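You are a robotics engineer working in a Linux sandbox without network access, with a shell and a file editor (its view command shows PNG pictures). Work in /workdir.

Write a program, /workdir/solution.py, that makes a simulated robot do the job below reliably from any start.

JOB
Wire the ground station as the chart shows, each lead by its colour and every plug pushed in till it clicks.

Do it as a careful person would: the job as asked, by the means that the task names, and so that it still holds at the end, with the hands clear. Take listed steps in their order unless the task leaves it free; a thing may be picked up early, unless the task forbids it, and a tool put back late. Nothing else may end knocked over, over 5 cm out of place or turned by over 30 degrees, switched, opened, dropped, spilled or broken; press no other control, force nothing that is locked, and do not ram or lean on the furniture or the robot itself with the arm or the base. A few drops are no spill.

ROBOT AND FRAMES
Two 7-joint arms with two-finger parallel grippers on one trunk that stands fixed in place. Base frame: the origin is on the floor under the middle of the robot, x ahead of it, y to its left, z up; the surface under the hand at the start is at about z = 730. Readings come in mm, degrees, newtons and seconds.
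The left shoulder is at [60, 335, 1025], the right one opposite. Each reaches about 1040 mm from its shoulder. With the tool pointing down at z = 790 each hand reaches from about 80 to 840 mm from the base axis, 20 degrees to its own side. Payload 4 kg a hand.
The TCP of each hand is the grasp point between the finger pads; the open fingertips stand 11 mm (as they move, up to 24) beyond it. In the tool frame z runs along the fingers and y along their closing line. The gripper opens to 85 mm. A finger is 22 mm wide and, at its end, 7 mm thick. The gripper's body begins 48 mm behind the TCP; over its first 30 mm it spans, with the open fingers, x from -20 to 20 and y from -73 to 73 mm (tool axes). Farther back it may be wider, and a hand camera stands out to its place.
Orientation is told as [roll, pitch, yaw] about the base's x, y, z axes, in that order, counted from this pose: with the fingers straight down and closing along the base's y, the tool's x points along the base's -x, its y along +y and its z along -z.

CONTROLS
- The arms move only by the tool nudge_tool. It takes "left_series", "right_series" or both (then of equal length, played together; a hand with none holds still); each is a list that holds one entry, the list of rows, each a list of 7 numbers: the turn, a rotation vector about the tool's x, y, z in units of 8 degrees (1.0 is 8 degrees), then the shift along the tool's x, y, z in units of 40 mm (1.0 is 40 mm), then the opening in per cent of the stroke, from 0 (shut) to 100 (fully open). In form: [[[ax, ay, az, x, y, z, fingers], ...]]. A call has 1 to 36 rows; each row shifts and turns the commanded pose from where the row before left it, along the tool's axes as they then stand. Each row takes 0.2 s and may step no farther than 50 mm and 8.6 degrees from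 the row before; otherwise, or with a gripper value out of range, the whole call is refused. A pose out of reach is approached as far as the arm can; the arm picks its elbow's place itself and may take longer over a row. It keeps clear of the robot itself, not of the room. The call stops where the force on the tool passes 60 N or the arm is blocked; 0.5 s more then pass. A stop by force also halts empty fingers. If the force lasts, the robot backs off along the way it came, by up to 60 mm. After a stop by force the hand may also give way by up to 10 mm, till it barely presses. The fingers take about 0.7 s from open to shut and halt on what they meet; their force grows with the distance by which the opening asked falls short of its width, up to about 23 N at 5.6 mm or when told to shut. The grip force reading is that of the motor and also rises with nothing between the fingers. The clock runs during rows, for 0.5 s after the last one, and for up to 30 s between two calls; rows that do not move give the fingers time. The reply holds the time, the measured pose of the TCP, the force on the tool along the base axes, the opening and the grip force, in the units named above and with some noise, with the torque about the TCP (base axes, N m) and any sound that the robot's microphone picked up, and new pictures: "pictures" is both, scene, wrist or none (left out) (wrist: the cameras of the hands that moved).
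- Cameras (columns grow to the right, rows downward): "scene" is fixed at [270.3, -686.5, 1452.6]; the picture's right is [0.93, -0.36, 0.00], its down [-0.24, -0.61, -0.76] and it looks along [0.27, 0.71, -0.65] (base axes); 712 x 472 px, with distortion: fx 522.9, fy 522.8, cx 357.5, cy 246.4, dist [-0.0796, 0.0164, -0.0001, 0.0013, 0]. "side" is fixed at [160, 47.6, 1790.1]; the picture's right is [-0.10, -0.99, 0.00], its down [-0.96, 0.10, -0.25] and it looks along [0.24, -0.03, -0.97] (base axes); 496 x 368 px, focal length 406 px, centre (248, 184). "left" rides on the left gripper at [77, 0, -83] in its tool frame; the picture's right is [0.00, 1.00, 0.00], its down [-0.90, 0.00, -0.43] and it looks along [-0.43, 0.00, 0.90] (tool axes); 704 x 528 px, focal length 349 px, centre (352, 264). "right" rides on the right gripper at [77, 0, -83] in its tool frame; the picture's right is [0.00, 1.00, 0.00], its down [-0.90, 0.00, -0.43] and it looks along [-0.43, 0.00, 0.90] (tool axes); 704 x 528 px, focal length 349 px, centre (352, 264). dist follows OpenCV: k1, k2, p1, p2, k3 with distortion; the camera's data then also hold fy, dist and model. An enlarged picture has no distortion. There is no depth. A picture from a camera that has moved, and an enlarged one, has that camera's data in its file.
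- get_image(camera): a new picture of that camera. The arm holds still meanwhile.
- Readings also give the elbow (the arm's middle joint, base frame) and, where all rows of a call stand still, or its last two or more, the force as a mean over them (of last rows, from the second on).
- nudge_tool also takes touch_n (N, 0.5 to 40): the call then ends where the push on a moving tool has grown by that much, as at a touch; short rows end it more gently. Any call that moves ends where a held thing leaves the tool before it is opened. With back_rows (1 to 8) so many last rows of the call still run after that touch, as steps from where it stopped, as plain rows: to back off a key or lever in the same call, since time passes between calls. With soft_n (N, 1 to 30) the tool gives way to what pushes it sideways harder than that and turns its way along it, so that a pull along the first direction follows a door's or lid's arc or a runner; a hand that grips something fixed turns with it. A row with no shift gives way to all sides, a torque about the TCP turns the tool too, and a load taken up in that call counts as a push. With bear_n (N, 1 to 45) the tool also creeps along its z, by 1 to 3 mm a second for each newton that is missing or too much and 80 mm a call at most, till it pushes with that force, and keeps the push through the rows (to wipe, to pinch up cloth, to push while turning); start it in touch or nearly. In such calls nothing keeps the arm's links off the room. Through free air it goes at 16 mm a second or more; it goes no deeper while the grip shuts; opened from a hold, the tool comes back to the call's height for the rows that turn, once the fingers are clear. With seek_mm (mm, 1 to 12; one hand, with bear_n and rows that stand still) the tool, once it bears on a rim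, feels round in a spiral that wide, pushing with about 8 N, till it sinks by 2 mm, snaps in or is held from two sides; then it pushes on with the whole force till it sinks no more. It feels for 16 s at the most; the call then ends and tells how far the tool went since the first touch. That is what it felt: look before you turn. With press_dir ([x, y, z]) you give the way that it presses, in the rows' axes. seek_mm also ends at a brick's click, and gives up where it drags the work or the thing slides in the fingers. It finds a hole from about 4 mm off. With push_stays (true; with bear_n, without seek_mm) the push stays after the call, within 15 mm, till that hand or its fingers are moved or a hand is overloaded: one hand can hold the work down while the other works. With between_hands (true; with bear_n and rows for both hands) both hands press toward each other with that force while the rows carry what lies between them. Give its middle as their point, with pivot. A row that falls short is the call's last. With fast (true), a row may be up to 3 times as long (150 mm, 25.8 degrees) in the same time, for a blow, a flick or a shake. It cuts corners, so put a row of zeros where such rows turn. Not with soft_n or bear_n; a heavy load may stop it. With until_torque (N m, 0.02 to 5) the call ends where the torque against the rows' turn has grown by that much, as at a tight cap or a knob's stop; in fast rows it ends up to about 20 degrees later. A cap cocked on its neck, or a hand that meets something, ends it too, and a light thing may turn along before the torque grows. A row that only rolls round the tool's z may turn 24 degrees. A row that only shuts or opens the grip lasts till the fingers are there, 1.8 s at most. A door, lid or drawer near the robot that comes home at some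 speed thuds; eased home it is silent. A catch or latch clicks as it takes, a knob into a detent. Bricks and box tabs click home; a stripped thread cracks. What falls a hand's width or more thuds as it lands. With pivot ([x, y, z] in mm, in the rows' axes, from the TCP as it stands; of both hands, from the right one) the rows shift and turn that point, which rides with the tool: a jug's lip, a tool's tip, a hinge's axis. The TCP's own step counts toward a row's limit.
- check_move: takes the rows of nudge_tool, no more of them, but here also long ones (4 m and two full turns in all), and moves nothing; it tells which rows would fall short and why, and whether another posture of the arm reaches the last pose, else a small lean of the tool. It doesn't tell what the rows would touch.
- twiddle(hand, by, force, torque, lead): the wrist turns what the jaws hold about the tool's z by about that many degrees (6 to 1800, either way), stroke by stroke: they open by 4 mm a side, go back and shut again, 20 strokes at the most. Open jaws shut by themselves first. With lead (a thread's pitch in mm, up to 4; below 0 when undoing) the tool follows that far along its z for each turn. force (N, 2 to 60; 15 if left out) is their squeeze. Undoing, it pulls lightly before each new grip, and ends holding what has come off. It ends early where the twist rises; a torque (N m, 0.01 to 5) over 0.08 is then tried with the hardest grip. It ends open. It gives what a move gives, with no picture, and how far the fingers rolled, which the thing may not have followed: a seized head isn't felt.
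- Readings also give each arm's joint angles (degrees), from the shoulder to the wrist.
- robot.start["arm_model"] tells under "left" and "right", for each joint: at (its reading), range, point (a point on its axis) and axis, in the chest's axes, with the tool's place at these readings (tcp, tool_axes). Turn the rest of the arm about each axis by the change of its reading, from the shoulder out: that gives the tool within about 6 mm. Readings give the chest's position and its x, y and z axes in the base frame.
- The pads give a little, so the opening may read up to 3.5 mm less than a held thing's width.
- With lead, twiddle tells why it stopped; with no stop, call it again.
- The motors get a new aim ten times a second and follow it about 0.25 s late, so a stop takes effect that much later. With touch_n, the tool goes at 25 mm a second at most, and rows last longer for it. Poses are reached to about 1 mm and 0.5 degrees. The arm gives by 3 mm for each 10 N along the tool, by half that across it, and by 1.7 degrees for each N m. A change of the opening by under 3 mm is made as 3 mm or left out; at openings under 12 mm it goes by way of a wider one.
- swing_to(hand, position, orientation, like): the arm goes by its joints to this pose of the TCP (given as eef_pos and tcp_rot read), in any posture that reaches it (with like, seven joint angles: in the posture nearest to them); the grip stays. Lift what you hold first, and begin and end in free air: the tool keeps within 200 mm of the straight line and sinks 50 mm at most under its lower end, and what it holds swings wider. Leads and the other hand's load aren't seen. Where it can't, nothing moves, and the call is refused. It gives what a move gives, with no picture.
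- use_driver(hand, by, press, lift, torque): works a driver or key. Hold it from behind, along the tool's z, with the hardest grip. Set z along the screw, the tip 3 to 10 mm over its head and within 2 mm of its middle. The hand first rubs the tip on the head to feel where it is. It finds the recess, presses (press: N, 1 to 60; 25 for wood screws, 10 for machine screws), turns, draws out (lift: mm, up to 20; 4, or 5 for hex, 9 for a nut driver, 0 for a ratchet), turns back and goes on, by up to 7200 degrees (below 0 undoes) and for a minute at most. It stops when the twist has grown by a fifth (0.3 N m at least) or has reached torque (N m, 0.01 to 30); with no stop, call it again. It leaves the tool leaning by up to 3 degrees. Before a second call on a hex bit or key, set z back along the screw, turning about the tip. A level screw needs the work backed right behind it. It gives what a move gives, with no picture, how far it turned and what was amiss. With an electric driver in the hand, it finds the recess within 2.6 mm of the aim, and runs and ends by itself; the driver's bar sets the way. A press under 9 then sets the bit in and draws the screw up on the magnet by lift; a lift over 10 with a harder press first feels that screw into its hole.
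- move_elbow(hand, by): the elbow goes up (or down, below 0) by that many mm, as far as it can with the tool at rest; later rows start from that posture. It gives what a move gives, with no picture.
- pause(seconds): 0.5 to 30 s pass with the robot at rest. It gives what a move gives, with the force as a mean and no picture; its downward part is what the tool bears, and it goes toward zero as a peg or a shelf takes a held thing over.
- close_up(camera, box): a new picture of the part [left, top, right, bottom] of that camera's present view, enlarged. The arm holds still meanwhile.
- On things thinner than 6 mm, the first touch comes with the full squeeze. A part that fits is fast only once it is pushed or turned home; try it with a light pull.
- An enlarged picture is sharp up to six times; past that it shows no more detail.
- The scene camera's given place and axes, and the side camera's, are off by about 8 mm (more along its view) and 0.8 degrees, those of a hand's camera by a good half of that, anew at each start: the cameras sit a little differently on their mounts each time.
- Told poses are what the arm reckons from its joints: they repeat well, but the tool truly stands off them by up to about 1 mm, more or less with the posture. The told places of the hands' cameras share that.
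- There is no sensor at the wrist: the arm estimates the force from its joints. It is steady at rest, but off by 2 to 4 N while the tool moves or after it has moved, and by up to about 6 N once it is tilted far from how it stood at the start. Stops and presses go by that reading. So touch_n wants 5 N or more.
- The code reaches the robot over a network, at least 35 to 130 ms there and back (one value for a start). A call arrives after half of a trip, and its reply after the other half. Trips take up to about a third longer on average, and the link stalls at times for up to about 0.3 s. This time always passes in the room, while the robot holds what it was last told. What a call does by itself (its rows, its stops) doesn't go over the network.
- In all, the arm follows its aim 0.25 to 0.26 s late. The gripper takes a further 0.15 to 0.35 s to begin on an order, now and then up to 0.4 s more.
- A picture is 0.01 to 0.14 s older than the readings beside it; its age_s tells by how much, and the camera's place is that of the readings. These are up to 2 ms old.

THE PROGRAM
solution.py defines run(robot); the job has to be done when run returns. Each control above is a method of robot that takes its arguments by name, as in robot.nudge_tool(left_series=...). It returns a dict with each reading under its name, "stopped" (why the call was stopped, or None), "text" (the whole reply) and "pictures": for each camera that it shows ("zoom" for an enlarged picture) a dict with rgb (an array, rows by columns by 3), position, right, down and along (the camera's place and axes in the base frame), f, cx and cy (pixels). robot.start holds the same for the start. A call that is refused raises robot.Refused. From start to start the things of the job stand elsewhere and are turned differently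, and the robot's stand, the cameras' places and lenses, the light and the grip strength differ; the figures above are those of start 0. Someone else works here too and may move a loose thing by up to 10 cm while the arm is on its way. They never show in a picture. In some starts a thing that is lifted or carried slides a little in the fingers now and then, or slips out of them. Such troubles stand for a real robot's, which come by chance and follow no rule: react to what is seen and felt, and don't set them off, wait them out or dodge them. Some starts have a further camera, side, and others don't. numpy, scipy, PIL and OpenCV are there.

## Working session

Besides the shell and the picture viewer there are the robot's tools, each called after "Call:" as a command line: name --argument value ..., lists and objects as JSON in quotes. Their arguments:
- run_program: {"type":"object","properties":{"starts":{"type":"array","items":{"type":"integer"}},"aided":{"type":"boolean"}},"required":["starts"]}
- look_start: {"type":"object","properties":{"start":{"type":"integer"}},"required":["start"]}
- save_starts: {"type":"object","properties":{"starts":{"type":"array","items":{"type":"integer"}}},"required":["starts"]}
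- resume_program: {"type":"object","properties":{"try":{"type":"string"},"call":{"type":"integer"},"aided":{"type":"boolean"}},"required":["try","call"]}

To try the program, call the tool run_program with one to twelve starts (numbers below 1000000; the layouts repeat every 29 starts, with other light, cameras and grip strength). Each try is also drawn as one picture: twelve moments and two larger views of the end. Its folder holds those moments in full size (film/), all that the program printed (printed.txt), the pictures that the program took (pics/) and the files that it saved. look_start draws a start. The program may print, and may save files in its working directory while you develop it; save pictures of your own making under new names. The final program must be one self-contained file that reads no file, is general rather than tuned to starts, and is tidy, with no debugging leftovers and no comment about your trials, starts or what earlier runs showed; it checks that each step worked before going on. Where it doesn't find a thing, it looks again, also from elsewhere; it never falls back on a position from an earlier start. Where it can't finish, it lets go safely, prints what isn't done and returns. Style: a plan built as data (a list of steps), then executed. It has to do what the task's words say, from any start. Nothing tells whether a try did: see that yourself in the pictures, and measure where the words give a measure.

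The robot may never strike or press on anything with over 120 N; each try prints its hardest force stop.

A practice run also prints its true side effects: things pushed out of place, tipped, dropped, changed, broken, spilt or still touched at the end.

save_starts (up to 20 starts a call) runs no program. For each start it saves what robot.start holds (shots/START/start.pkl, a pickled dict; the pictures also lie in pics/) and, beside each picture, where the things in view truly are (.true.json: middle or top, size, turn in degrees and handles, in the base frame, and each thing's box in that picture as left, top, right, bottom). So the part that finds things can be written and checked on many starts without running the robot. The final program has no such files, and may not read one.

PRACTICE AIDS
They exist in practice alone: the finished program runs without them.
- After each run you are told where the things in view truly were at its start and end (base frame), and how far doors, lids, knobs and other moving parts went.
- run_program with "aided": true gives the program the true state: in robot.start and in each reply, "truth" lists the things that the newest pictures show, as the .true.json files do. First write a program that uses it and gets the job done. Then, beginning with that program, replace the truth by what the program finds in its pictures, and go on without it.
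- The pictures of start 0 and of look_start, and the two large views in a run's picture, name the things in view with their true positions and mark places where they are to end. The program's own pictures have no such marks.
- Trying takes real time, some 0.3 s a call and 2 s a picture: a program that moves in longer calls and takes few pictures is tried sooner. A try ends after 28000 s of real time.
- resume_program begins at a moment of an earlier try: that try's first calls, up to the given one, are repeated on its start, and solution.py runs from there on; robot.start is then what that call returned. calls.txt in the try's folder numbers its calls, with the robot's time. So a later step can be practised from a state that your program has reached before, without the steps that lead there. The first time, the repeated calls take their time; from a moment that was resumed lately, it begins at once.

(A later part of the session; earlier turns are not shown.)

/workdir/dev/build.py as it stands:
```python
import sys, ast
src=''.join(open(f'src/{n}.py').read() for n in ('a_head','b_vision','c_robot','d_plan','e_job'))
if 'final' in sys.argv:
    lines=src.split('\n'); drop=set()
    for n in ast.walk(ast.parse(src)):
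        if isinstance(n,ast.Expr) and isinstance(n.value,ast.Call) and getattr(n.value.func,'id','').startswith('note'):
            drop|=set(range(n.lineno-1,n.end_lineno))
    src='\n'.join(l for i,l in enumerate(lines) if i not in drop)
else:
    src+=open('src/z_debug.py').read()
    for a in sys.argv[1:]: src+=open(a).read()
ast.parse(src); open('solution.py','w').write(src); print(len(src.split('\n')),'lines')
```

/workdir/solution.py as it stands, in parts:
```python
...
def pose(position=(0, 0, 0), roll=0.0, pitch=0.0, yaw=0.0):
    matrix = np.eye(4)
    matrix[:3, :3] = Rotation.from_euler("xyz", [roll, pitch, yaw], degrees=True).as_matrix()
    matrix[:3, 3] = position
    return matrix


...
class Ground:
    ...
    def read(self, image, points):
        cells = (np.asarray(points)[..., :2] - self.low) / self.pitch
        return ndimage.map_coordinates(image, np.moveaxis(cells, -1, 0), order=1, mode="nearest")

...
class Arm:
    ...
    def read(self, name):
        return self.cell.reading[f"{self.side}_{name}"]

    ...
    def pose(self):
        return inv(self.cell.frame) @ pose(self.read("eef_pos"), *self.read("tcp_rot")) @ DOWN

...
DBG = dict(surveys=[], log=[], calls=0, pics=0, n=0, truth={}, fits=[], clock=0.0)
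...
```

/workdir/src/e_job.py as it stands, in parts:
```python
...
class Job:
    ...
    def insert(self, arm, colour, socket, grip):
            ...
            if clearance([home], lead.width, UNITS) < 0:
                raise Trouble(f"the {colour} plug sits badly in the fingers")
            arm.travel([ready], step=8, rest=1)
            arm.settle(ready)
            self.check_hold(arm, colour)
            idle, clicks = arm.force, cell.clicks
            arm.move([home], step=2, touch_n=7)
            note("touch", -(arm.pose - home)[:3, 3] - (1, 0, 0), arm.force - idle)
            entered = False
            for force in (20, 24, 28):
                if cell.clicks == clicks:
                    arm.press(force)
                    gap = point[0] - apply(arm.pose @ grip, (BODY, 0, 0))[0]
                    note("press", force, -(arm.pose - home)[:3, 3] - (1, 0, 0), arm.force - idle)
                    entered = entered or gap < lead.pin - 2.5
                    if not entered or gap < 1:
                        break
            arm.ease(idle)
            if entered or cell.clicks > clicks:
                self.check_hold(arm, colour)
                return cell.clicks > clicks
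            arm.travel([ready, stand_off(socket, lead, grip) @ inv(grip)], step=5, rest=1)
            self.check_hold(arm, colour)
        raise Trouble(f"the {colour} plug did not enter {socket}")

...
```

Call:
run_program --starts '[1024,1035,1037]' --aided true

```text
start 1024: the program ran to its end; ended at 475 s after 284 calls; force stops 0; side effects: none; picture: runs/023_start1024/film.png
truly, at the start (base frame, mm): yellow lead middle [399.0, 182.0, 733.0]; yellow plug middle [478.0, 230.0, 736.0], turned -90.0 degrees; yellow plug middle [479.0, 135.0, 736.0], turned -90.0 degrees; red lead middle [320.0, 77.0, 733.0]; red plug middle [407.0, 99.0, 736.0], turned -108.0 degrees; red plug middle [379.0, 9.0, 736.0], turned -108.0 degrees; blue lead middle [317.0, -164.0, 733.0]; blue plug middle [395.0, -110.0, 736.0], turned -89.0 degrees; blue plug middle [397.0, -215.0, 736.0], turned -89.0 degrees; white lead middle [286.0, 19.0, 732.0]; white plug middle [435.0, 326.0, 736.0], turned -93.0 degrees; white plug middle [398.0, -303.0, 736.0], turned -93.0 degrees
truly, at the end (base frame, mm): yellow lead middle [435.0, 185.0, 762.0]; yellow plug middle [513.0, 240.0, 770.0], turned -90.0 degrees; yellow plug middle [513.0, 130.0, 770.0], turned -90.0 degrees; red lead middle [436.0, 13.0, 761.0]; red plug middle [511.0, 70.0, 770.0], turned -90.0 degrees; red plug middle [511.0, -45.0, 770.0], turned -90.0 degrees; blue lead middle [436.0, -173.0, 760.0]; blue plug middle [511.0, -105.0, 769.0], turned -90.0 degrees; blue plug middle [511.0, -240.0, 770.0], turned -89.0 degrees; white lead middle [358.0, 3.0, 740.0]; white plug middle [510.0, 300.0, 771.0], turned -90.0 degrees; white plug middle [511.0, -310.0, 770.0], turned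 -90.0 degrees
wire_next_plug: the white plug sits badly in the fingers
All leads are wired.

start 1035: the program ran to its end; ended at 505 s after 298 calls; force stops 0; side effects: none; picture: runs/023_start1035/film.png
truly, at the start (base frame, mm): yellow lead middle [539.0, 75.0, 733.0]; yellow plug middle [614.0, 129.0, 736.0], turned -86.0 degrees; yellow plug middle [621.0, 34.0, 736.0], turned -86.0 degrees; red lead middle [461.0, 77.0, 734.0]; red plug middle [552.0, 82.0, 737.0], turned -118.0 degrees; red plug middle [506.0, -2.0, 736.0], turned -119.0 degrees; blue lead middle [537.0, -237.0, 733.0]; blue plug middle [626.0, -204.0, 736.0], turned -103.0 degrees; blue plug middle [602.0, -306.0, 736.0], turned -103.0 degrees; white lead middle [445.0, -121.0, 732.0]; white plug middle [567.0, 198.0, 736.0], turned -88.0 degrees; white plug middle [586.0, -431.0, 736.0], turned -88.0 degrees
truly, at the end (base frame, mm): yellow lead middle [585.0, 85.0, 763.0]; yellow plug middle [663.0, 140.0, 770.0], turned -90.0 degrees; yellow plug middle [663.0, 30.0, 770.0], turned -90.0 degrees; red lead middle [586.0, -88.0, 758.0]; red plug middle [660.0, -30.0, 769.0], turned -90.0 degrees; red plug middle [661.0, -145.0, 770.0], turned -90.0 degrees; blue lead middle [586.0, -272.0, 761.0]; blue plug middle [661.0, -205.0, 770.0], turned -90.0 degrees; blue plug middle [661.0, -340.0, 770.0], turned -90.0 degrees; white lead middle [507.0, -111.0, 739.0]; white plug middle [660.0, 200.0, 771.0], turned -90.0 degrees; white plug middle [661.0, -410.0, 769.0], turned -90.0 degrees
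the right arm could not swing: it found no way there; nothing moved
the left arm could not swing: it found no way there; nothing moved
All leads are wired.

start 1037: the program ran to its end; ended at 518 s after 300 calls; force stops 0; side effects: none; picture: runs/023_start1037/film.png
truly, at the start (base frame, mm): yellow lead middle [307.0, 165.0, 733.0]; yellow plug middle [369.0, 234.0, 736.0], turned -73.0 degrees; yellow plug middle [397.0, 143.0, 736.0], turned -73.0 degrees; red lead middle [344.0, 2.0, 733.0]; red plug middle [390.0, 80.0, 736.0], turned -63.0 degrees; red plug middle [434.0, -4.0, 736.0], turned -62.0 degrees; blue lead middle [284.0, -201.0, 733.0]; blue plug middle [353.0, -136.0, 736.0], turned -80.0 degrees; blue plug middle [371.0, -239.0, 736.0], turned -80.0 degrees; white lead middle [218.0, -5.0, 713.0]; white plug middle [405.0, 289.0, 736.0], turned -94.0 degrees; white plug middle [301.0, -332.0, 736.0], turned -98.0 degrees; wiring chart middle [732.0, 49.0, 863.0], turned -73.0 degrees
truly, at the end (base frame, mm): yellow lead middle [385.0, 185.0, 763.0]; yellow plug middle [463.0, 240.0, 770.0], turned -90.0 degrees; yellow plug middle [463.0, 130.0, 770.0], turned -90.0 degrees; red lead middle [386.0, 12.0, 762.0]; red plug middle [461.0, 70.0, 770.0], turned -90.0 degrees; red plug middle [461.0, -45.0, 770.0], turned -90.0 degrees; blue lead middle [386.0, -173.0, 762.0]; blue plug middle [461.0, -105.0, 770.0], turned -90.0 degrees; blue plug middle [461.0, -240.0, 770.0], turned -90.0 degrees; white lead middle [306.0, -1.0, 740.0]; white plug middle [460.0, 300.0, 771.0], turned -89.0 degrees; white plug middle [461.0, -310.0, 770.0], turned -90.0 degrees
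All leads are wired.
```

```bash
cd /workdir && grep -B12 -A26 "sits badly" runs/023_start1024/log.txt | grep -v "check \|seat \|STEP\|places\|force on the tool changed" | cut -c1-170; grep "gap receiver 12 V" runs/023_start1035/log.txt; grep -A3 -B8 "WIRED receiver 12" runs/023_start1035/log.txt | grep -v "seat \|reply stopped" | cut -c1-150
```

```text
[196   337] held white [ -34.5 -610.1   27.3] [-0.5 -1.9 -0.3] score 0.00 share 0.50 err [-4.4  0.6  1.7] -0 tilt 93
[196   337]   grip change [-0.4  0.1  0.7] [-0.2 -1.4 -0.2] socket [ 0.   0.5 -0.1]
[200   342] touch [11.   0.5 -0.2] [ 0.1 -0.1  2.1]
[201   343] press 20 [ 6.6  0.3 -0.7] [-15.6   5.2   4.1]
[204   347] held white [ -34.1 -609.7   27.2] [-0.6 -0.3 -0. ] score 0.00 share 0.57 err [-5.   1.   1.6] 0 tilt 91
[204   347]   grip change [-0.7 -0.2 -0.3] [-0.5 -0.2 -0.1] socket [ 0.   0.4 -0.3]
[208   352] touch [11.3  0.6 -1. ] [-0.4  0.2 -1.2]
[209   353] press 20 [10.7  0.6 -2. ] [-18.5  10.2   3.7]
[212   357] held white [ -35.3 -609.4   27.3] [-0.4 -5.4 -0. ] score 0.00 share 0.56 err [-5.1  0.3  2.6] 0 tilt 96
[212   357]   grip change [-0.9  0.2  0.5] [-0.2 -5.   0.1] socket [ 0.   0.4 -0.1]
[215   363] PRINT wire_next_plug: the white plug sits badly in the fingers
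[221   370] ends [('w', 'SCREEN', 5, {}), ('w', ' VIDEO', 5, {})] -> recorder SCREEN
[223   374] inspect white [-88.9  25.    7.4] [-0.   0.7 -1.8] score 0.98 share 0.87 err [-1.3 -1.3  1.8] 0 tilt 90
[224   374] move left lean -16.00 yaw -1.81 cost 1.31 open 34 None
[227   380] hover white [-88.8  25.8   7. ] [ 0.5 -2.3 -1.7] score 0.00 share 1.00 err [-1.2 -0.6  1.4] 0 tilt 90
[229   384] down [ 0.2 -0.6 -0.6] 21.10 39.50
[231   391] held white [-37.2   0.2  32.5] [ 0.2 -0.2  0. ] score 0.00 share 0.75 err [-0.6 -0.1  1. ] 0 tilt 88
[231   391]   grip change [ 0.2 -0.6 -0.4] [ 0.2 -0.1  0.1] socket [0.  0.4 0.5]
[235   396] touch [ 6.4  0.3 -0.8] [-3.1 -0.3  1.8]
[236   398]   reply  snap
[236   398] press 20 [-0.9  0.2 -1.4] [-11.4   0.3   2.9]
[237   399] WIRED recorder SCREEN True
[241   405] gap recorder SCREEN -1.00 [510.0, 300.0, 771.0]
[247   411] ends [('w', ' VIDEO', -3, {})] -> monitor VIDEO
[249   416] inspect white [ -54.4 -611.3    7.9] [-0.3  0.5 -1. ] score 1.00 share 1.00 err [-2.3 -0.6  2.3] 0 tilt 90
[251   421] move left lean -30.00 yaw -1.00 cost 15.49 open 34 None
[254   428] hover white [ -54.2 -610.8    6.3] [ 0.4 -1.1 -1.2] score 0.00 share 0.99 err [-2.1 -0.1  0.7] -0 tilt 90
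[256   432] down [-0.1 -0.5  0.9] 20.90 39.70
[258   437] held white [ -36.4 -609.2   26.3] [ 0.1  0.2 -0.4] score 0.00 share 0.68 err [-2.3  0.5  0.7] -0 tilt 89
[206   364] gap receiver 12 V -1.25 [660.0, -30.0, 768.0]
[268   461] gap receiver 12 V -0.75 [660.0, -30.0, 768.0]
[297   501] gap receiver 12 V -0.75 [660.0, -30.0, 769.0]
[192   343] touch [11.5  0.2  0.9] [0.7 0.1 1.4]
[193   344] press 20 [ 7.4 -0.4 -0.1] [-23.4  -4.8   3. ]
[196   348] held red [ -37.3 -230.    26.7] [ 0.7 -1.3 -0.2] score 0.00 share 0.78 err [-2.8 -0.3  2.8] -0 tilt 98
[196   348]   grip change [-0.7  0.2  0.1] [ 0.4 -0.9 -0.4] socket [0.  0.3 0.5]
[200   354] touch [10.1 -0.1  0.7] [-0.2 -0.6  1.9]
[201   355]   reply  snap
[201   355] press 20 [ 3.2 -0.  -0.1] [-21.3  -5.5   0.9]
[202   357] WIRED receiver 12 V True
[206   364] gap receiver 12 V -1.25 [660.0, -30.0, 768.0]
[206   364] STEP wire_next_plug
```

```bash
cd /workdir && python3 - <<'EOF'
def rep(p,a,b):
    s=open(p).read(); assert s.count(a)==1,(p,a); open(p,'w').write(s.replace(a,b))
rep('src/e_job.py','''            entered = False
            for force in (20, 24, 28):
''','''            touched, entered = arm.pose[0, 3], False
            for force in (20, 24, 28):
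''')
rep('src/e_job.py','''                    if not entered or gap < 1:
                        break
''','''                    sliding = arm.pose[0, 3] > touched + 2.5
                    if not (entered or sliding) or gap < 1:
                        break
''')
EOF
python3 dev/build.py final; cp solution.py dev/final_b.py; sed -n '/def insert/,/def pull_clear/p' solution.py; awk 'length>120' solution.py
```

```text
1535 lines
    def insert(self, arm, colour, socket, grip):
        """Bring the held plug's pin into the socket and push; tells whether it clicked."""
        cell, lead = self.cell, LEADS[colour]
        if abs(arm.read("gripper_width") - lead.width) > 0.8:
            raise Trouble(f"the {colour} plug is rolled in the fingers")
        for y, z in ((0, 0), (0, 1.4), (0, -1.4), (1.4, 0), (-1.4, 0)):
            grip, point = self.measure(arm, colour, socket, grip)
            ready, home = (plug_before(point + (0, y, z), gap) @ inv(grip) for gap in (lead.pin + 4, -1))
            if clearance([home], lead.width, UNITS) < 0:
                raise Trouble(f"the {colour} plug sits badly in the fingers")
            arm.travel([ready], step=8, rest=1)
            arm.settle(ready)
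            self.check_hold(arm, colour)
            idle, clicks = arm.force, cell.clicks
            arm.move([home], step=2, touch_n=7)
            touched, entered = arm.pose[0, 3], False
            for force in (20, 24, 28):
                if cell.clicks == clicks:
                    arm.press(force)
                    gap = point[0] - apply(arm.pose @ grip, (BODY, 0, 0))[0]
                    entered = entered or gap < lead.pin - 2.5
                    sliding = arm.pose[0, 3] > touched + 2.5
                    if not (entered or sliding) or gap < 1:
                        break
            arm.ease(idle)
            if entered or cell.clicks > clicks:
                self.check_hold(arm, colour)
                return cell.clicks > clicks
            arm.travel([ready, stand_off(socket, lead, grip) @ inv(grip)], step=5, rest=1)
            self.check_hold(arm, colour)
        raise Trouble(f"the {colour} plug did not enter {socket}")

    def pull_clear(self, survey, end):
```

Call:
run_program --starts '[2001,2002,2004,2007,2010,2013,2015,2020,2021,2023,2026,2029]' --aided false

```text
start 2001: the program ran to its end; ended at 451 s after 266 calls; force stops 0; side effects: none; picture: runs/024_start2001/film.png
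truly, at the start (base frame, mm): yellow lead middle [346.0, 42.0, 733.0]; yellow plug middle [437.0, 58.0, 736.0], turned -111.0 degrees; yellow plug middle [403.0, -30.0, 736.0], turned -111.0 degrees; red lead middle [343.0, -30.0, 734.0]; red plug middle [421.0, 17.0, 736.0], turned -90.0 degrees; red plug middle [419.0, -78.0, 736.0], turned -91.0 degrees; blue lead middle [336.0, -245.0, 733.0]; blue plug middle [392.0, -169.0, 736.0], turned -70.0 degrees; blue plug middle [428.0, -267.0, 736.0], turned -70.0 degrees; white lead middle [323.0, 89.0, 733.0]; white plug middle [457.0, 404.0, 736.0], turned -90.0 degrees; white plug middle [454.0, -226.0, 736.0], turned -92.0 degrees
truly, at the end (base frame, mm): yellow lead middle [435.0, 135.0, 762.0]; yellow plug middle [513.0, 190.0, 770.0], turned -90.0 degrees; yellow plug middle [513.0, 80.0, 770.0], turned -89.0 degrees; red lead middle [436.0, -37.0, 763.0]; red plug middle [511.0, 20.0, 770.0], turned -90.0 degrees; red plug middle [511.0, -95.0, 770.0], turned -90.0 degrees; blue lead middle [436.0, -223.0, 762.0]; blue plug middle [511.0, -155.0, 770.0], turned -90.0 degrees; blue plug middle [511.0, -290.0, 770.0], turned -90.0 degrees; white lead middle [360.0, -44.0, 740.0]; white plug middle [510.0, 250.0, 771.0], turned -90.0 degrees; white plug middle [511.0, -360.0, 770.0], turned -90.0 degrees
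All leads are wired.

start 2002: the program ran to its end; ended at 624 s after 325 calls; force stops 0; side effects: none; picture: runs/024_start2002/film.png
truly, at the start (base frame, mm): yellow lead middle [374.0, 80.0, 733.0]; yellow plug middle [426.0, 156.0, 736.0], turned -65.0 degrees; yellow plug middle [466.0, 70.0, 736.0], turned -65.0 degrees; red lead middle [374.0, -67.0, 733.0]; red plug middle [437.0, -2.0, 736.0], turned -75.0 degrees; red plug middle [461.0, -94.0, 736.0], turned -75.0 degrees; blue lead middle [282.0, -197.0, 733.0]; blue plug middle [334.0, -122.0, 736.0], turned -69.0 degrees; blue plug middle [372.0, -203.0, 736.0], turned -59.0 degrees; white lead middle [265.0, -72.0, 708.0]; white plug middle [377.0, 259.0, 736.0], turned -74.0 degrees; white plug middle [400.0, -369.0, 736.0], turned -85.0 degrees
truly, at the end (base frame, mm): yellow lead middle [435.0, 135.0, 763.0]; yellow plug middle [513.0, 190.0, 770.0], turned -90.0 degrees; yellow plug middle [513.0, 80.0, 770.0], turned -90.0 degrees; red lead middle [436.0, -37.0, 763.0]; red plug middle [511.0, 20.0, 770.0], turned -90.0 degrees; red plug middle [511.0, -95.0, 770.0], turned -90.0 degrees; blue lead middle [437.0, -222.0, 756.0]; blue plug middle [511.0, -155.0, 770.0], turned -90.0 degrees; blue plug middle [511.0, -290.0, 770.0], turned -90.0 degrees; white lead middle [391.0, -42.0, 743.0]; white plug middle [510.0, 250.0, 770.0], turned -90.0 degrees; white plug middle [510.0, -360.0, 770.0], turned -89.0 degrees
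All leads are wired.

start 2004: the program ran to its end; ended at 626 s after 410 calls; force stops 0; side effects: none; picture: runs/024_start2004/film.png
truly, at the start (base frame, mm): yellow lead middle [343.0, 146.0, 733.0]; yellow plug middle [435.0, 139.0, 736.0], turned -125.0 degrees; yellow plug middle [380.0, 61.0, 736.0], turned -125.0 degrees; red lead middle [320.0, -106.0, 733.0]; red plug middle [365.0, -28.0, 736.0], turned -62.0 degrees; red plug middle [410.0, -112.0, 736.0], turned -62.0 degrees; blue lead middle [241.0, -247.0, 734.0]; blue plug middle [309.0, -182.0, 737.0], turned -79.0 degrees; blue plug middle [327.0, -284.0, 736.0], turned -80.0 degrees; white lead middle [271.0, -56.0, 733.0]; white plug middle [414.0, 258.0, 736.0], turned -93.0 degrees; white plug middle [385.0, -372.0, 736.0], turned -92.0 degrees
truly, at the end (base frame, mm): yellow lead middle [385.0, 135.0, 763.0]; yellow plug middle [463.0, 190.0, 770.0], turned -90.0 degrees; yellow plug middle [463.0, 80.0, 770.0], turned -91.0 degrees; red lead middle [386.0, -37.0, 761.0]; red plug middle [461.0, 20.0, 770.0], turned -90.0 degrees; red plug middle [461.0, -95.0, 770.0], turned -90.0 degrees; blue lead middle [387.0, -222.0, 755.0]; blue plug middle [461.0, -155.0, 770.0], turned -90.0 degrees; blue plug middle [461.0, -290.0, 770.0], turned -89.0 degrees; white lead middle [348.0, -63.0, 742.0]; white plug middle [460.0, 250.0, 770.0], turned -90.0 degrees; white plug middle [460.0, -360.0, 770.0], turned -90.0 degrees
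All leads are wired.

start 2007: the program ran to its end; ended at 505 s after 284 calls; force stops 0; side effects: none; picture: runs/024_start2007/film.png
truly, at the start (base frame, mm): yellow lead middle [446.0, 361.0, 733.0]; yellow plug middle [538.0, 366.0, 736.0], turned -118.0 degrees; yellow plug middle [494.0, 282.0, 736.0], turned -118.0 degrees; red lead middle [494.0, 79.0, 733.0]; red plug middle [528.0, 163.0, 736.0], turned -54.0 degrees; red plug middle [585.0, 86.0, 736.0], turned -54.0 degrees; blue lead middle [445.0, -107.0, 733.0]; blue plug middle [487.0, -23.0, 736.0], turned -59.0 degrees; blue plug middle [540.0, -114.0, 736.0], turned -61.0 degrees; white lead middle [356.0, 141.0, 656.0]; white plug middle [457.0, 440.0, 741.0], turned -67.0 degrees; white plug middle [463.0, -167.0, 740.0], turned -118.0 degrees
truly, at the end (base frame, mm): yellow lead middle [535.0, 285.0, 762.0]; yellow plug middle [613.0, 340.0, 770.0], turned -90.0 degrees; yellow plug middle [613.0, 230.0, 770.0], turned -90.0 degrees; red lead middle [536.0, 113.0, 763.0]; red plug middle [611.0, 170.0, 770.0], turned -90.0 degrees; red plug middle [611.0, 55.0, 770.0], turned -90.0 degrees; blue lead middle [535.0, -72.0, 762.0]; blue plug middle [611.0, -5.0, 770.0], turned -90.0 degrees; blue plug middle [611.0, -140.0, 770.0], turned -90.0 degrees; white lead middle [455.0, 96.0, 740.0]; white plug middle [610.0, 400.0, 771.0], turned -89.0 degrees; white plug middle [610.0, -210.0, 770.0], turned -90.0 degrees
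wire_next_plug: the white plug is rolled in the fingers
All leads are wired.

start 2010: the program ran to its end; ended at 474 s after 290 calls; force stops 0; side effects: none; picture: runs/024_start2010/film.png
truly, at the start (base frame, mm): yellow lead middle [399.0, 182.0, 733.0]; yellow plug middle [478.0, 230.0, 736.0], turned -90.0 degrees; yellow plug middle [479.0, 135.0, 736.0], turned -90.0 degrees; red lead middle [320.0, 77.0, 733.0]; red plug middle [407.0, 99.0, 736.0], turned -108.0 degrees; red plug middle [379.0, 9.0, 736.0], turned -108.0 degrees; blue lead middle [317.0, -164.0, 733.0]; blue plug middle [395.0, -110.0, 736.0], turned -89.0 degrees; blue plug middle [397.0, -215.0, 736.0], turned -89.0 degrees; white lead middle [286.0, 19.0, 732.0]; white plug middle [435.0, 326.0, 736.0], turned -93.0 degrees; white plug middle [398.0, -303.0, 736.0], turned -93.0 degrees; wiring chart middle [763.0, 19.0, 863.0], turned -93.0 degrees
truly, at the end (base frame, mm): yellow lead middle [435.0, 185.0, 762.0]; yellow plug middle [513.0, 240.0, 770.0], turned -90.0 degrees; yellow plug middle [513.0, 130.0, 770.0], turned -90.0 degrees; red lead middle [436.0, 13.0, 762.0]; red plug middle [511.0, 70.0, 770.0], turned -90.0 degrees; red plug middle [511.0, -45.0, 770.0], turned -90.0 degrees; blue lead middle [436.0, -172.0, 760.0]; blue plug middle [511.0, -105.0, 770.0], turned -90.0 degrees; blue plug middle [511.0, -240.0, 770.0], turned -90.0 degrees; white lead middle [357.0, 5.0, 739.0]; white plug middle [510.0, 300.0, 770.0], turned -90.0 degrees; white plug middle [510.0, -310.0, 769.0], turned -90.0 degrees
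All leads are wired.

start 2013: the program ran to its end; ended at 469 s after 275 calls; force stops 0; side effects: none; picture: runs/024_start2013/film.png
truly, at the start (base frame, mm): yellow lead middle [435.0, 123.0, 733.0]; yellow plug middle [483.0, 202.0, 736.0], turned -63.0 degrees; yellow plug middle [527.0, 118.0, 736.0], turned -63.0 degrees; red lead middle [468.0, 18.0, 733.0]; red plug middle [555.0, 41.0, 736.0], turned -107.0 degrees; red plug middle [528.0, -50.0, 736.0], turned -107.0 degrees; blue lead middle [384.0, -179.0, 733.0]; blue plug middle [478.0, -167.0, 736.0], turned -117.0 degrees; blue plug middle [431.0, -261.0, 736.0], turned -117.0 degrees; white lead middle [400.0, 46.0, 730.0]; white plug middle [395.0, 377.0, 736.0], turned -77.0 degrees; white plug middle [534.0, -237.0, 736.0], turned -77.0 degrees
truly, at the end (base frame, mm): yellow lead middle [535.0, 135.0, 762.0]; yellow plug middle [613.0, 190.0, 770.0], turned -90.0 degrees; yellow plug middle [613.0, 80.0, 770.0], turned -90.0 degrees; red lead middle [536.0, -37.0, 763.0]; red plug middle [611.0, 20.0, 771.0], turned -90.0 degrees; red plug middle [611.0, -95.0, 770.0], turned -90.0 degrees; blue lead middle [536.0, -225.0, 760.0]; blue plug middle [611.0, -155.0, 770.0], turned -90.0 degrees; blue plug middle [611.0, -290.0, 770.0], turned -90.0 degrees; white lead middle [534.0, -49.0, 748.0]; white plug middle [610.0, 250.0, 771.0], turned -91.0 degrees; white plug middle [610.0, -360.0, 770.0], turned -90.0 degrees
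All leads are wired.

start 2015: the program ran to its end; ended at 664 s after 347 calls; force stops 0; side effects: none; picture: runs/024_start2015/film.png
truly, at the start (base frame, mm): yellow lead middle [349.0, 156.0, 733.0]; yellow plug middle [442.0, 155.0, 736.0], turned -122.0 degrees; yellow plug middle [392.0, 74.0, 736.0], turned -122.0 degrees; red lead middle [341.0, -52.0, 733.0]; red plug middle [409.0, 8.0, 736.0], turned -80.0 degrees; red plug middle [425.0, -86.0, 736.0], turned -80.0 degrees; blue lead middle [303.0, -193.0, 733.0]; blue plug middle [387.0, -149.0, 736.0], turned -96.0 degrees; blue plug middle [376.0, -253.0, 736.0], turned -96.0 degrees; white lead middle [249.0, -28.0, 649.0]; white plug middle [339.0, 279.0, 740.0], turned -62.0 degrees; white plug middle [358.0, -323.0, 740.0], turned -111.0 degrees; wiring chart middle [793.0, -85.0, 863.0], turned -103.0 degrees
truly, at the end (base frame, mm): yellow lead middle [435.0, 135.0, 763.0]; yellow plug middle [513.0, 190.0, 770.0], turned -90.0 degrees; yellow plug middle [513.0, 80.0, 770.0], turned -90.0 degrees; red lead middle [436.0, -37.0, 762.0]; red plug middle [511.0, 20.0, 770.0], turned -90.0 degrees; red plug middle [511.0, -95.0, 770.0], turned -90.0 degrees; blue lead middle [436.0, -223.0, 763.0]; blue plug middle [511.0, -155.0, 770.0], turned -90.0 degrees; blue plug middle [511.0, -290.0, 770.0], turned -90.0 degrees; white lead middle [356.0, -56.0, 740.0]; white plug middle [510.0, 250.0, 771.0], turned -90.0 degrees; white plug middle [511.0, -360.0, 770.0], turned -90.0 degrees
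All leads are wired.

start 2020: the program ran to its end; ended at 550 s after 325 calls; force stops 0; side effects: none; picture: runs/024_start2020/film.png
truly, at the start (base frame, mm): yellow lead middle [408.0, 79.0, 733.0]; yellow plug middle [470.0, 147.0, 736.0], turned -73.0 degrees; yellow plug middle [498.0, 56.0, 737.0], turned -73.0 degrees; red lead middle [497.0, 75.0, 733.0]; red plug middle [578.0, 115.0, 736.0], turned -95.0 degrees; red plug middle [570.0, 20.0, 736.0], turned -95.0 degrees; blue lead middle [405.0, -170.0, 733.0]; blue plug middle [499.0, -162.0, 736.0], turned -118.0 degrees; blue plug middle [449.0, -254.0, 736.0], turned -118.0 degrees; white lead middle [512.0, 67.0, 734.0]; white plug middle [646.0, 382.0, 736.0], turned -96.0 degrees; white plug middle [576.0, -244.0, 736.0], turned -96.0 degrees
truly, at the end (base frame, mm): yellow lead middle [535.0, 136.0, 763.0]; yellow plug middle [613.0, 190.0, 770.0], turned -90.0 degrees; yellow plug middle [613.0, 80.0, 770.0], turned -90.0 degrees; red lead middle [536.0, -37.0, 762.0]; red plug middle [611.0, 20.0, 770.0], turned -90.0 degrees; red plug middle [611.0, -95.0, 770.0], turned -91.0 degrees; blue lead middle [536.0, -224.0, 759.0]; blue plug middle [611.0, -155.0, 770.0], turned -90.0 degrees; blue plug middle [611.0, -290.0, 770.0], turned -90.0 degrees; white lead middle [532.0, -70.0, 754.0]; white plug middle [610.0, 250.0, 770.0], turned -90.0 degrees; white plug middle [611.0, -360.0, 770.0], turned -90.0 degrees
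All leads are wired.

start 2021: the program ran to its end; ended at 415 s after 245 calls; force stops 0; side effects: none; picture: runs/024_start2021/film.png
truly, at the start (base frame, mm): yellow lead middle [539.0, 75.0, 733.0]; yellow plug middle [614.0, 129.0, 736.0], turned -86.0 degrees; yellow plug middle [621.0, 34.0, 736.0], turned -86.0 degrees; red lead middle [461.0, 77.0, 734.0]; red plug middle [552.0, 82.0, 737.0], turned -118.0 degrees; red plug middle [506.0, -2.0, 736.0], turned -119.0 degrees; blue lead middle [537.0, -237.0, 733.0]; blue plug middle [626.0, -204.0, 736.0], turned -103.0 degrees; blue plug middle [602.0, -306.0, 736.0], turned -103.0 degrees; white lead middle [445.0, -121.0, 732.0]; white plug middle [567.0, 198.0, 736.0], turned -88.0 degrees; white plug middle [586.0, -431.0, 736.0], turned -88.0 degrees
truly, at the end (base frame, mm): yellow lead middle [585.0, 85.0, 762.0]; yellow plug middle [663.0, 140.0, 770.0], turned -90.0 degrees; yellow plug middle [663.0, 30.0, 770.0], turned -90.0 degrees; red lead middle [586.0, -87.0, 762.0]; red plug middle [661.0, -30.0, 770.0], turned -90.0 degrees; red plug middle [661.0, -145.0, 770.0], turned -90.0 degrees; blue lead middle [586.0, -272.0, 760.0]; blue plug middle [661.0, -205.0, 770.0], turned -90.0 degrees; blue plug middle [661.0, -340.0, 770.0], turned -90.0 degrees; white lead middle [507.0, -112.0, 739.0]; white plug middle [660.0, 200.0, 770.0], turned -90.0 degrees; white plug middle [660.0, -410.0, 769.0], turned -90.0 degrees
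the left arm could not swing: it found no way there; nothing moved
All leads are wired.

start 2023: the program ran to its end; ended at 568 s after 320 calls; force stops 0; side effects: none; picture: runs/024_start2023/film.png
truly, at the start (base frame, mm): yellow lead middle [307.0, 165.0, 733.0]; yellow plug middle [369.0, 234.0, 736.0], turned -73.0 degrees; yellow plug middle [397.0, 143.0, 736.0], turned -73.0 degrees; red lead middle [344.0, 2.0, 733.0]; red plug middle [390.0, 80.0, 736.0], turned -63.0 degrees; red plug middle [434.0, -4.0, 736.0], turned -62.0 degrees; blue lead middle [284.0, -201.0, 733.0]; blue plug middle [353.0, -136.0, 736.0], turned -80.0 degrees; blue plug middle [371.0, -239.0, 736.0], turned -80.0 degrees; white lead middle [218.0, -5.0, 713.0]; white plug middle [405.0, 289.0, 736.0], turned -94.0 degrees; white plug middle [301.0, -332.0, 736.0], turned -98.0 degrees; wiring chart middle [732.0, 49.0, 863.0], turned -73.0 degrees
truly, at the end (base frame, mm): yellow lead middle [385.0, 185.0, 762.0]; yellow plug middle [463.0, 240.0, 770.0], turned -90.0 degrees; yellow plug middle [463.0, 130.0, 770.0], turned -90.0 degrees; red lead middle [386.0, 13.0, 763.0]; red plug middle [461.0, 70.0, 770.0], turned -90.0 degrees; red plug middle [461.0, -45.0, 770.0], turned -90.0 degrees; blue lead middle [386.0, -173.0, 763.0]; blue plug middle [461.0, -105.0, 771.0], turned -90.0 degrees; blue plug middle [461.0, -240.0, 770.0], turned -90.0 degrees; white lead middle [307.0, -1.0, 740.0]; white plug middle [460.0, 300.0, 771.0], turned -89.0 degrees; white plug middle [460.0, -310.0, 771.0], turned -90.0 degrees
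All leads are wired.

start 2026: the program ran to its end; ended at 497 s after 292 calls; force stops 0; side effects: none; picture: runs/024_start2026/film.png
truly, at the start (base frame, mm): yellow lead middle [435.0, 123.0, 733.0]; yellow plug middle [511.0, 170.0, 736.0], turned -91.0 degrees; yellow plug middle [517.0, 75.0, 736.0], turned -92.0 degrees; red lead middle [454.0, 128.0, 736.0]; red plug middle [554.0, 125.0, 736.0], turned -118.0 degrees; red plug middle [480.0, 45.0, 737.0], turned -125.0 degrees; blue lead middle [433.0, -21.0, 733.0]; blue plug middle [528.0, -19.0, 736.0], turned -123.0 degrees; blue plug middle [471.0, -108.0, 736.0], turned -123.0 degrees; white lead middle [382.0, 77.0, 730.0]; white plug middle [469.0, 407.0, 736.0], turned -82.0 degrees; white plug middle [553.0, -217.0, 736.0], turned -82.0 degrees
truly, at the end (base frame, mm): yellow lead middle [535.0, 235.0, 763.0]; yellow plug middle [613.0, 290.0, 770.0], turned -90.0 degrees; yellow plug middle [613.0, 180.0, 770.0], turned -90.0 degrees; red lead middle [536.0, 63.0, 762.0]; red plug middle [611.0, 120.0, 770.0], turned -90.0 degrees; red plug middle [611.0, 5.0, 770.0], turned -90.0 degrees; blue lead middle [536.0, -122.0, 761.0]; blue plug middle [611.0, -55.0, 770.0], turned -90.0 degrees; blue plug middle [611.0, -190.0, 770.0], turned -90.0 degrees; white lead middle [462.0, 59.0, 740.0]; white plug middle [610.0, 350.0, 771.0], turned -90.0 degrees; white plug middle [611.0, -260.0, 770.0], turned -90.0 degrees
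All leads are wired.

start 2029: the program ran to its end; ended at 457 s after 262 calls; force stops 0; side effects: none; picture: runs/024_start2029/film.png
truly, at the start (base frame, mm): yellow lead middle [320.0, 132.0, 733.0]; yellow plug middle [392.0, 183.0, 736.0], turned -88.0 degrees; yellow plug middle [407.0, 91.0, 736.0], turned -88.0 degrees; red lead middle [279.0, -40.0, 736.0]; red plug middle [329.0, 33.0, 737.0], turned -69.0 degrees; red plug middle [371.0, -53.0, 736.0], turned -68.0 degrees; blue lead middle [325.0, -181.0, 733.0]; blue plug middle [418.0, -166.0, 736.0], turned -115.0 degrees; blue plug middle [374.0, -261.0, 736.0], turned -115.0 degrees; white lead middle [291.0, -5.0, 732.0]; white plug middle [424.0, 309.0, 736.0], turned -86.0 degrees; white plug middle [424.0, -321.0, 736.0], turned -90.0 degrees; wiring chart middle [746.0, 64.0, 863.0], turned -92.0 degrees
truly, at the end (base frame, mm): yellow lead middle [385.0, 135.0, 763.0]; yellow plug middle [463.0, 190.0, 770.0], turned -90.0 degrees; yellow plug middle [463.0, 80.0, 770.0], turned -90.0 degrees; red lead middle [386.0, -37.0, 763.0]; red plug middle [461.0, 20.0, 770.0], turned -90.0 degrees; red plug middle [461.0, -95.0, 770.0], turned -90.0 degrees; blue lead middle [386.0, -222.0, 763.0]; blue plug middle [461.0, -155.0, 770.0], turned -90.0 degrees; blue plug middle [461.0, -290.0, 770.0], turned -90.0 degrees; white lead middle [322.0, -39.0, 740.0]; white plug middle [460.0, 250.0, 771.0], turned -90.0 degrees; white plug middle [461.0, -360.0, 770.0], turned -90.0 degrees
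All leads are wired.
```

```bash
cd /workdir && cmp solution.py dev/final_b.py && cmp solution.py runs/024_start2029/solution.py && echo same && grep -c "note\|DBG\|truth\|open(" solution.py; cat dev/mont.py; for s in 2001 2002 2004 2007 2010 2013 2015 2020 2021 2023 2026 2029; do echo "$s: $(cat runs/024_start$s/printed.txt | tr '\n' '|')"; done; ls runs/024_start2020/pics | tail -18 | grep png
```

```text
same
0
import sys, cv2, numpy as np
def mont(files, out, cols=3, w=640):
    ims=[]
    for f in files:
        im=cv2.imread(f) if isinstance(f,str) else f
        h=int(w*0.75)
        s=min(w/im.shape[1],h/im.shape[0])
        im=cv2.resize(im,None,fx=s,fy=s,interpolation=cv2.INTER_AREA if s<1 else cv2.INTER_CUBIC)
        c=np.zeros((h,w,3),np.uint8); c[:im.shape[0],:im.shape[1]]=im[:h,:w]
        if isinstance(f,str): cv2.putText(c,f.split('/')[-1],(4,16),0,0.5,(0,255,255),1)
        ims.append(c)
    while len(ims)%cols: ims.append(np.zeros_like(ims[0]))
    cv2.imwrite(out,np.vstack([np.hstack(ims[i:i+cols]) for i in range(0,len(ims),cols)]),[1,92])
if __name__=='__main__':
    mont(sys.argv[4:],sys.argv[1],int(sys.argv[2]),int(sys.argv[3]))
2001: All leads are wired.|
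2002: All leads are wired.|
2004: All leads are wired.|
2007: wire_next_plug: the white plug is rolled in the fingers|All leads are wired.|
2010: All leads are wired.|
2013: All leads are wired.|
2015: All leads are wired.|
2020: All leads are wired.|
2021: the left arm could not swing: it found no way there; nothing moved|All leads are wired.|
2023: All leads are wired.|
2026: All leads are wired.|
2029: All leads are wired.|
341_zoom.png
352_zoom.png
354_zoom.png
356_zoom.png
358_zoom.png
360_zoom.png
362_zoom.png
364_zoom.png
366_zoom.png
```

```bash
cd /workdir && python3 dev/mont.py /tmp/end.jpg 7 200 $(for s in 2004 2007 2020 2029; do ls runs/024_start$s/pics/*_zoom.png | tail -7; done)
```

```text
(no output)
```

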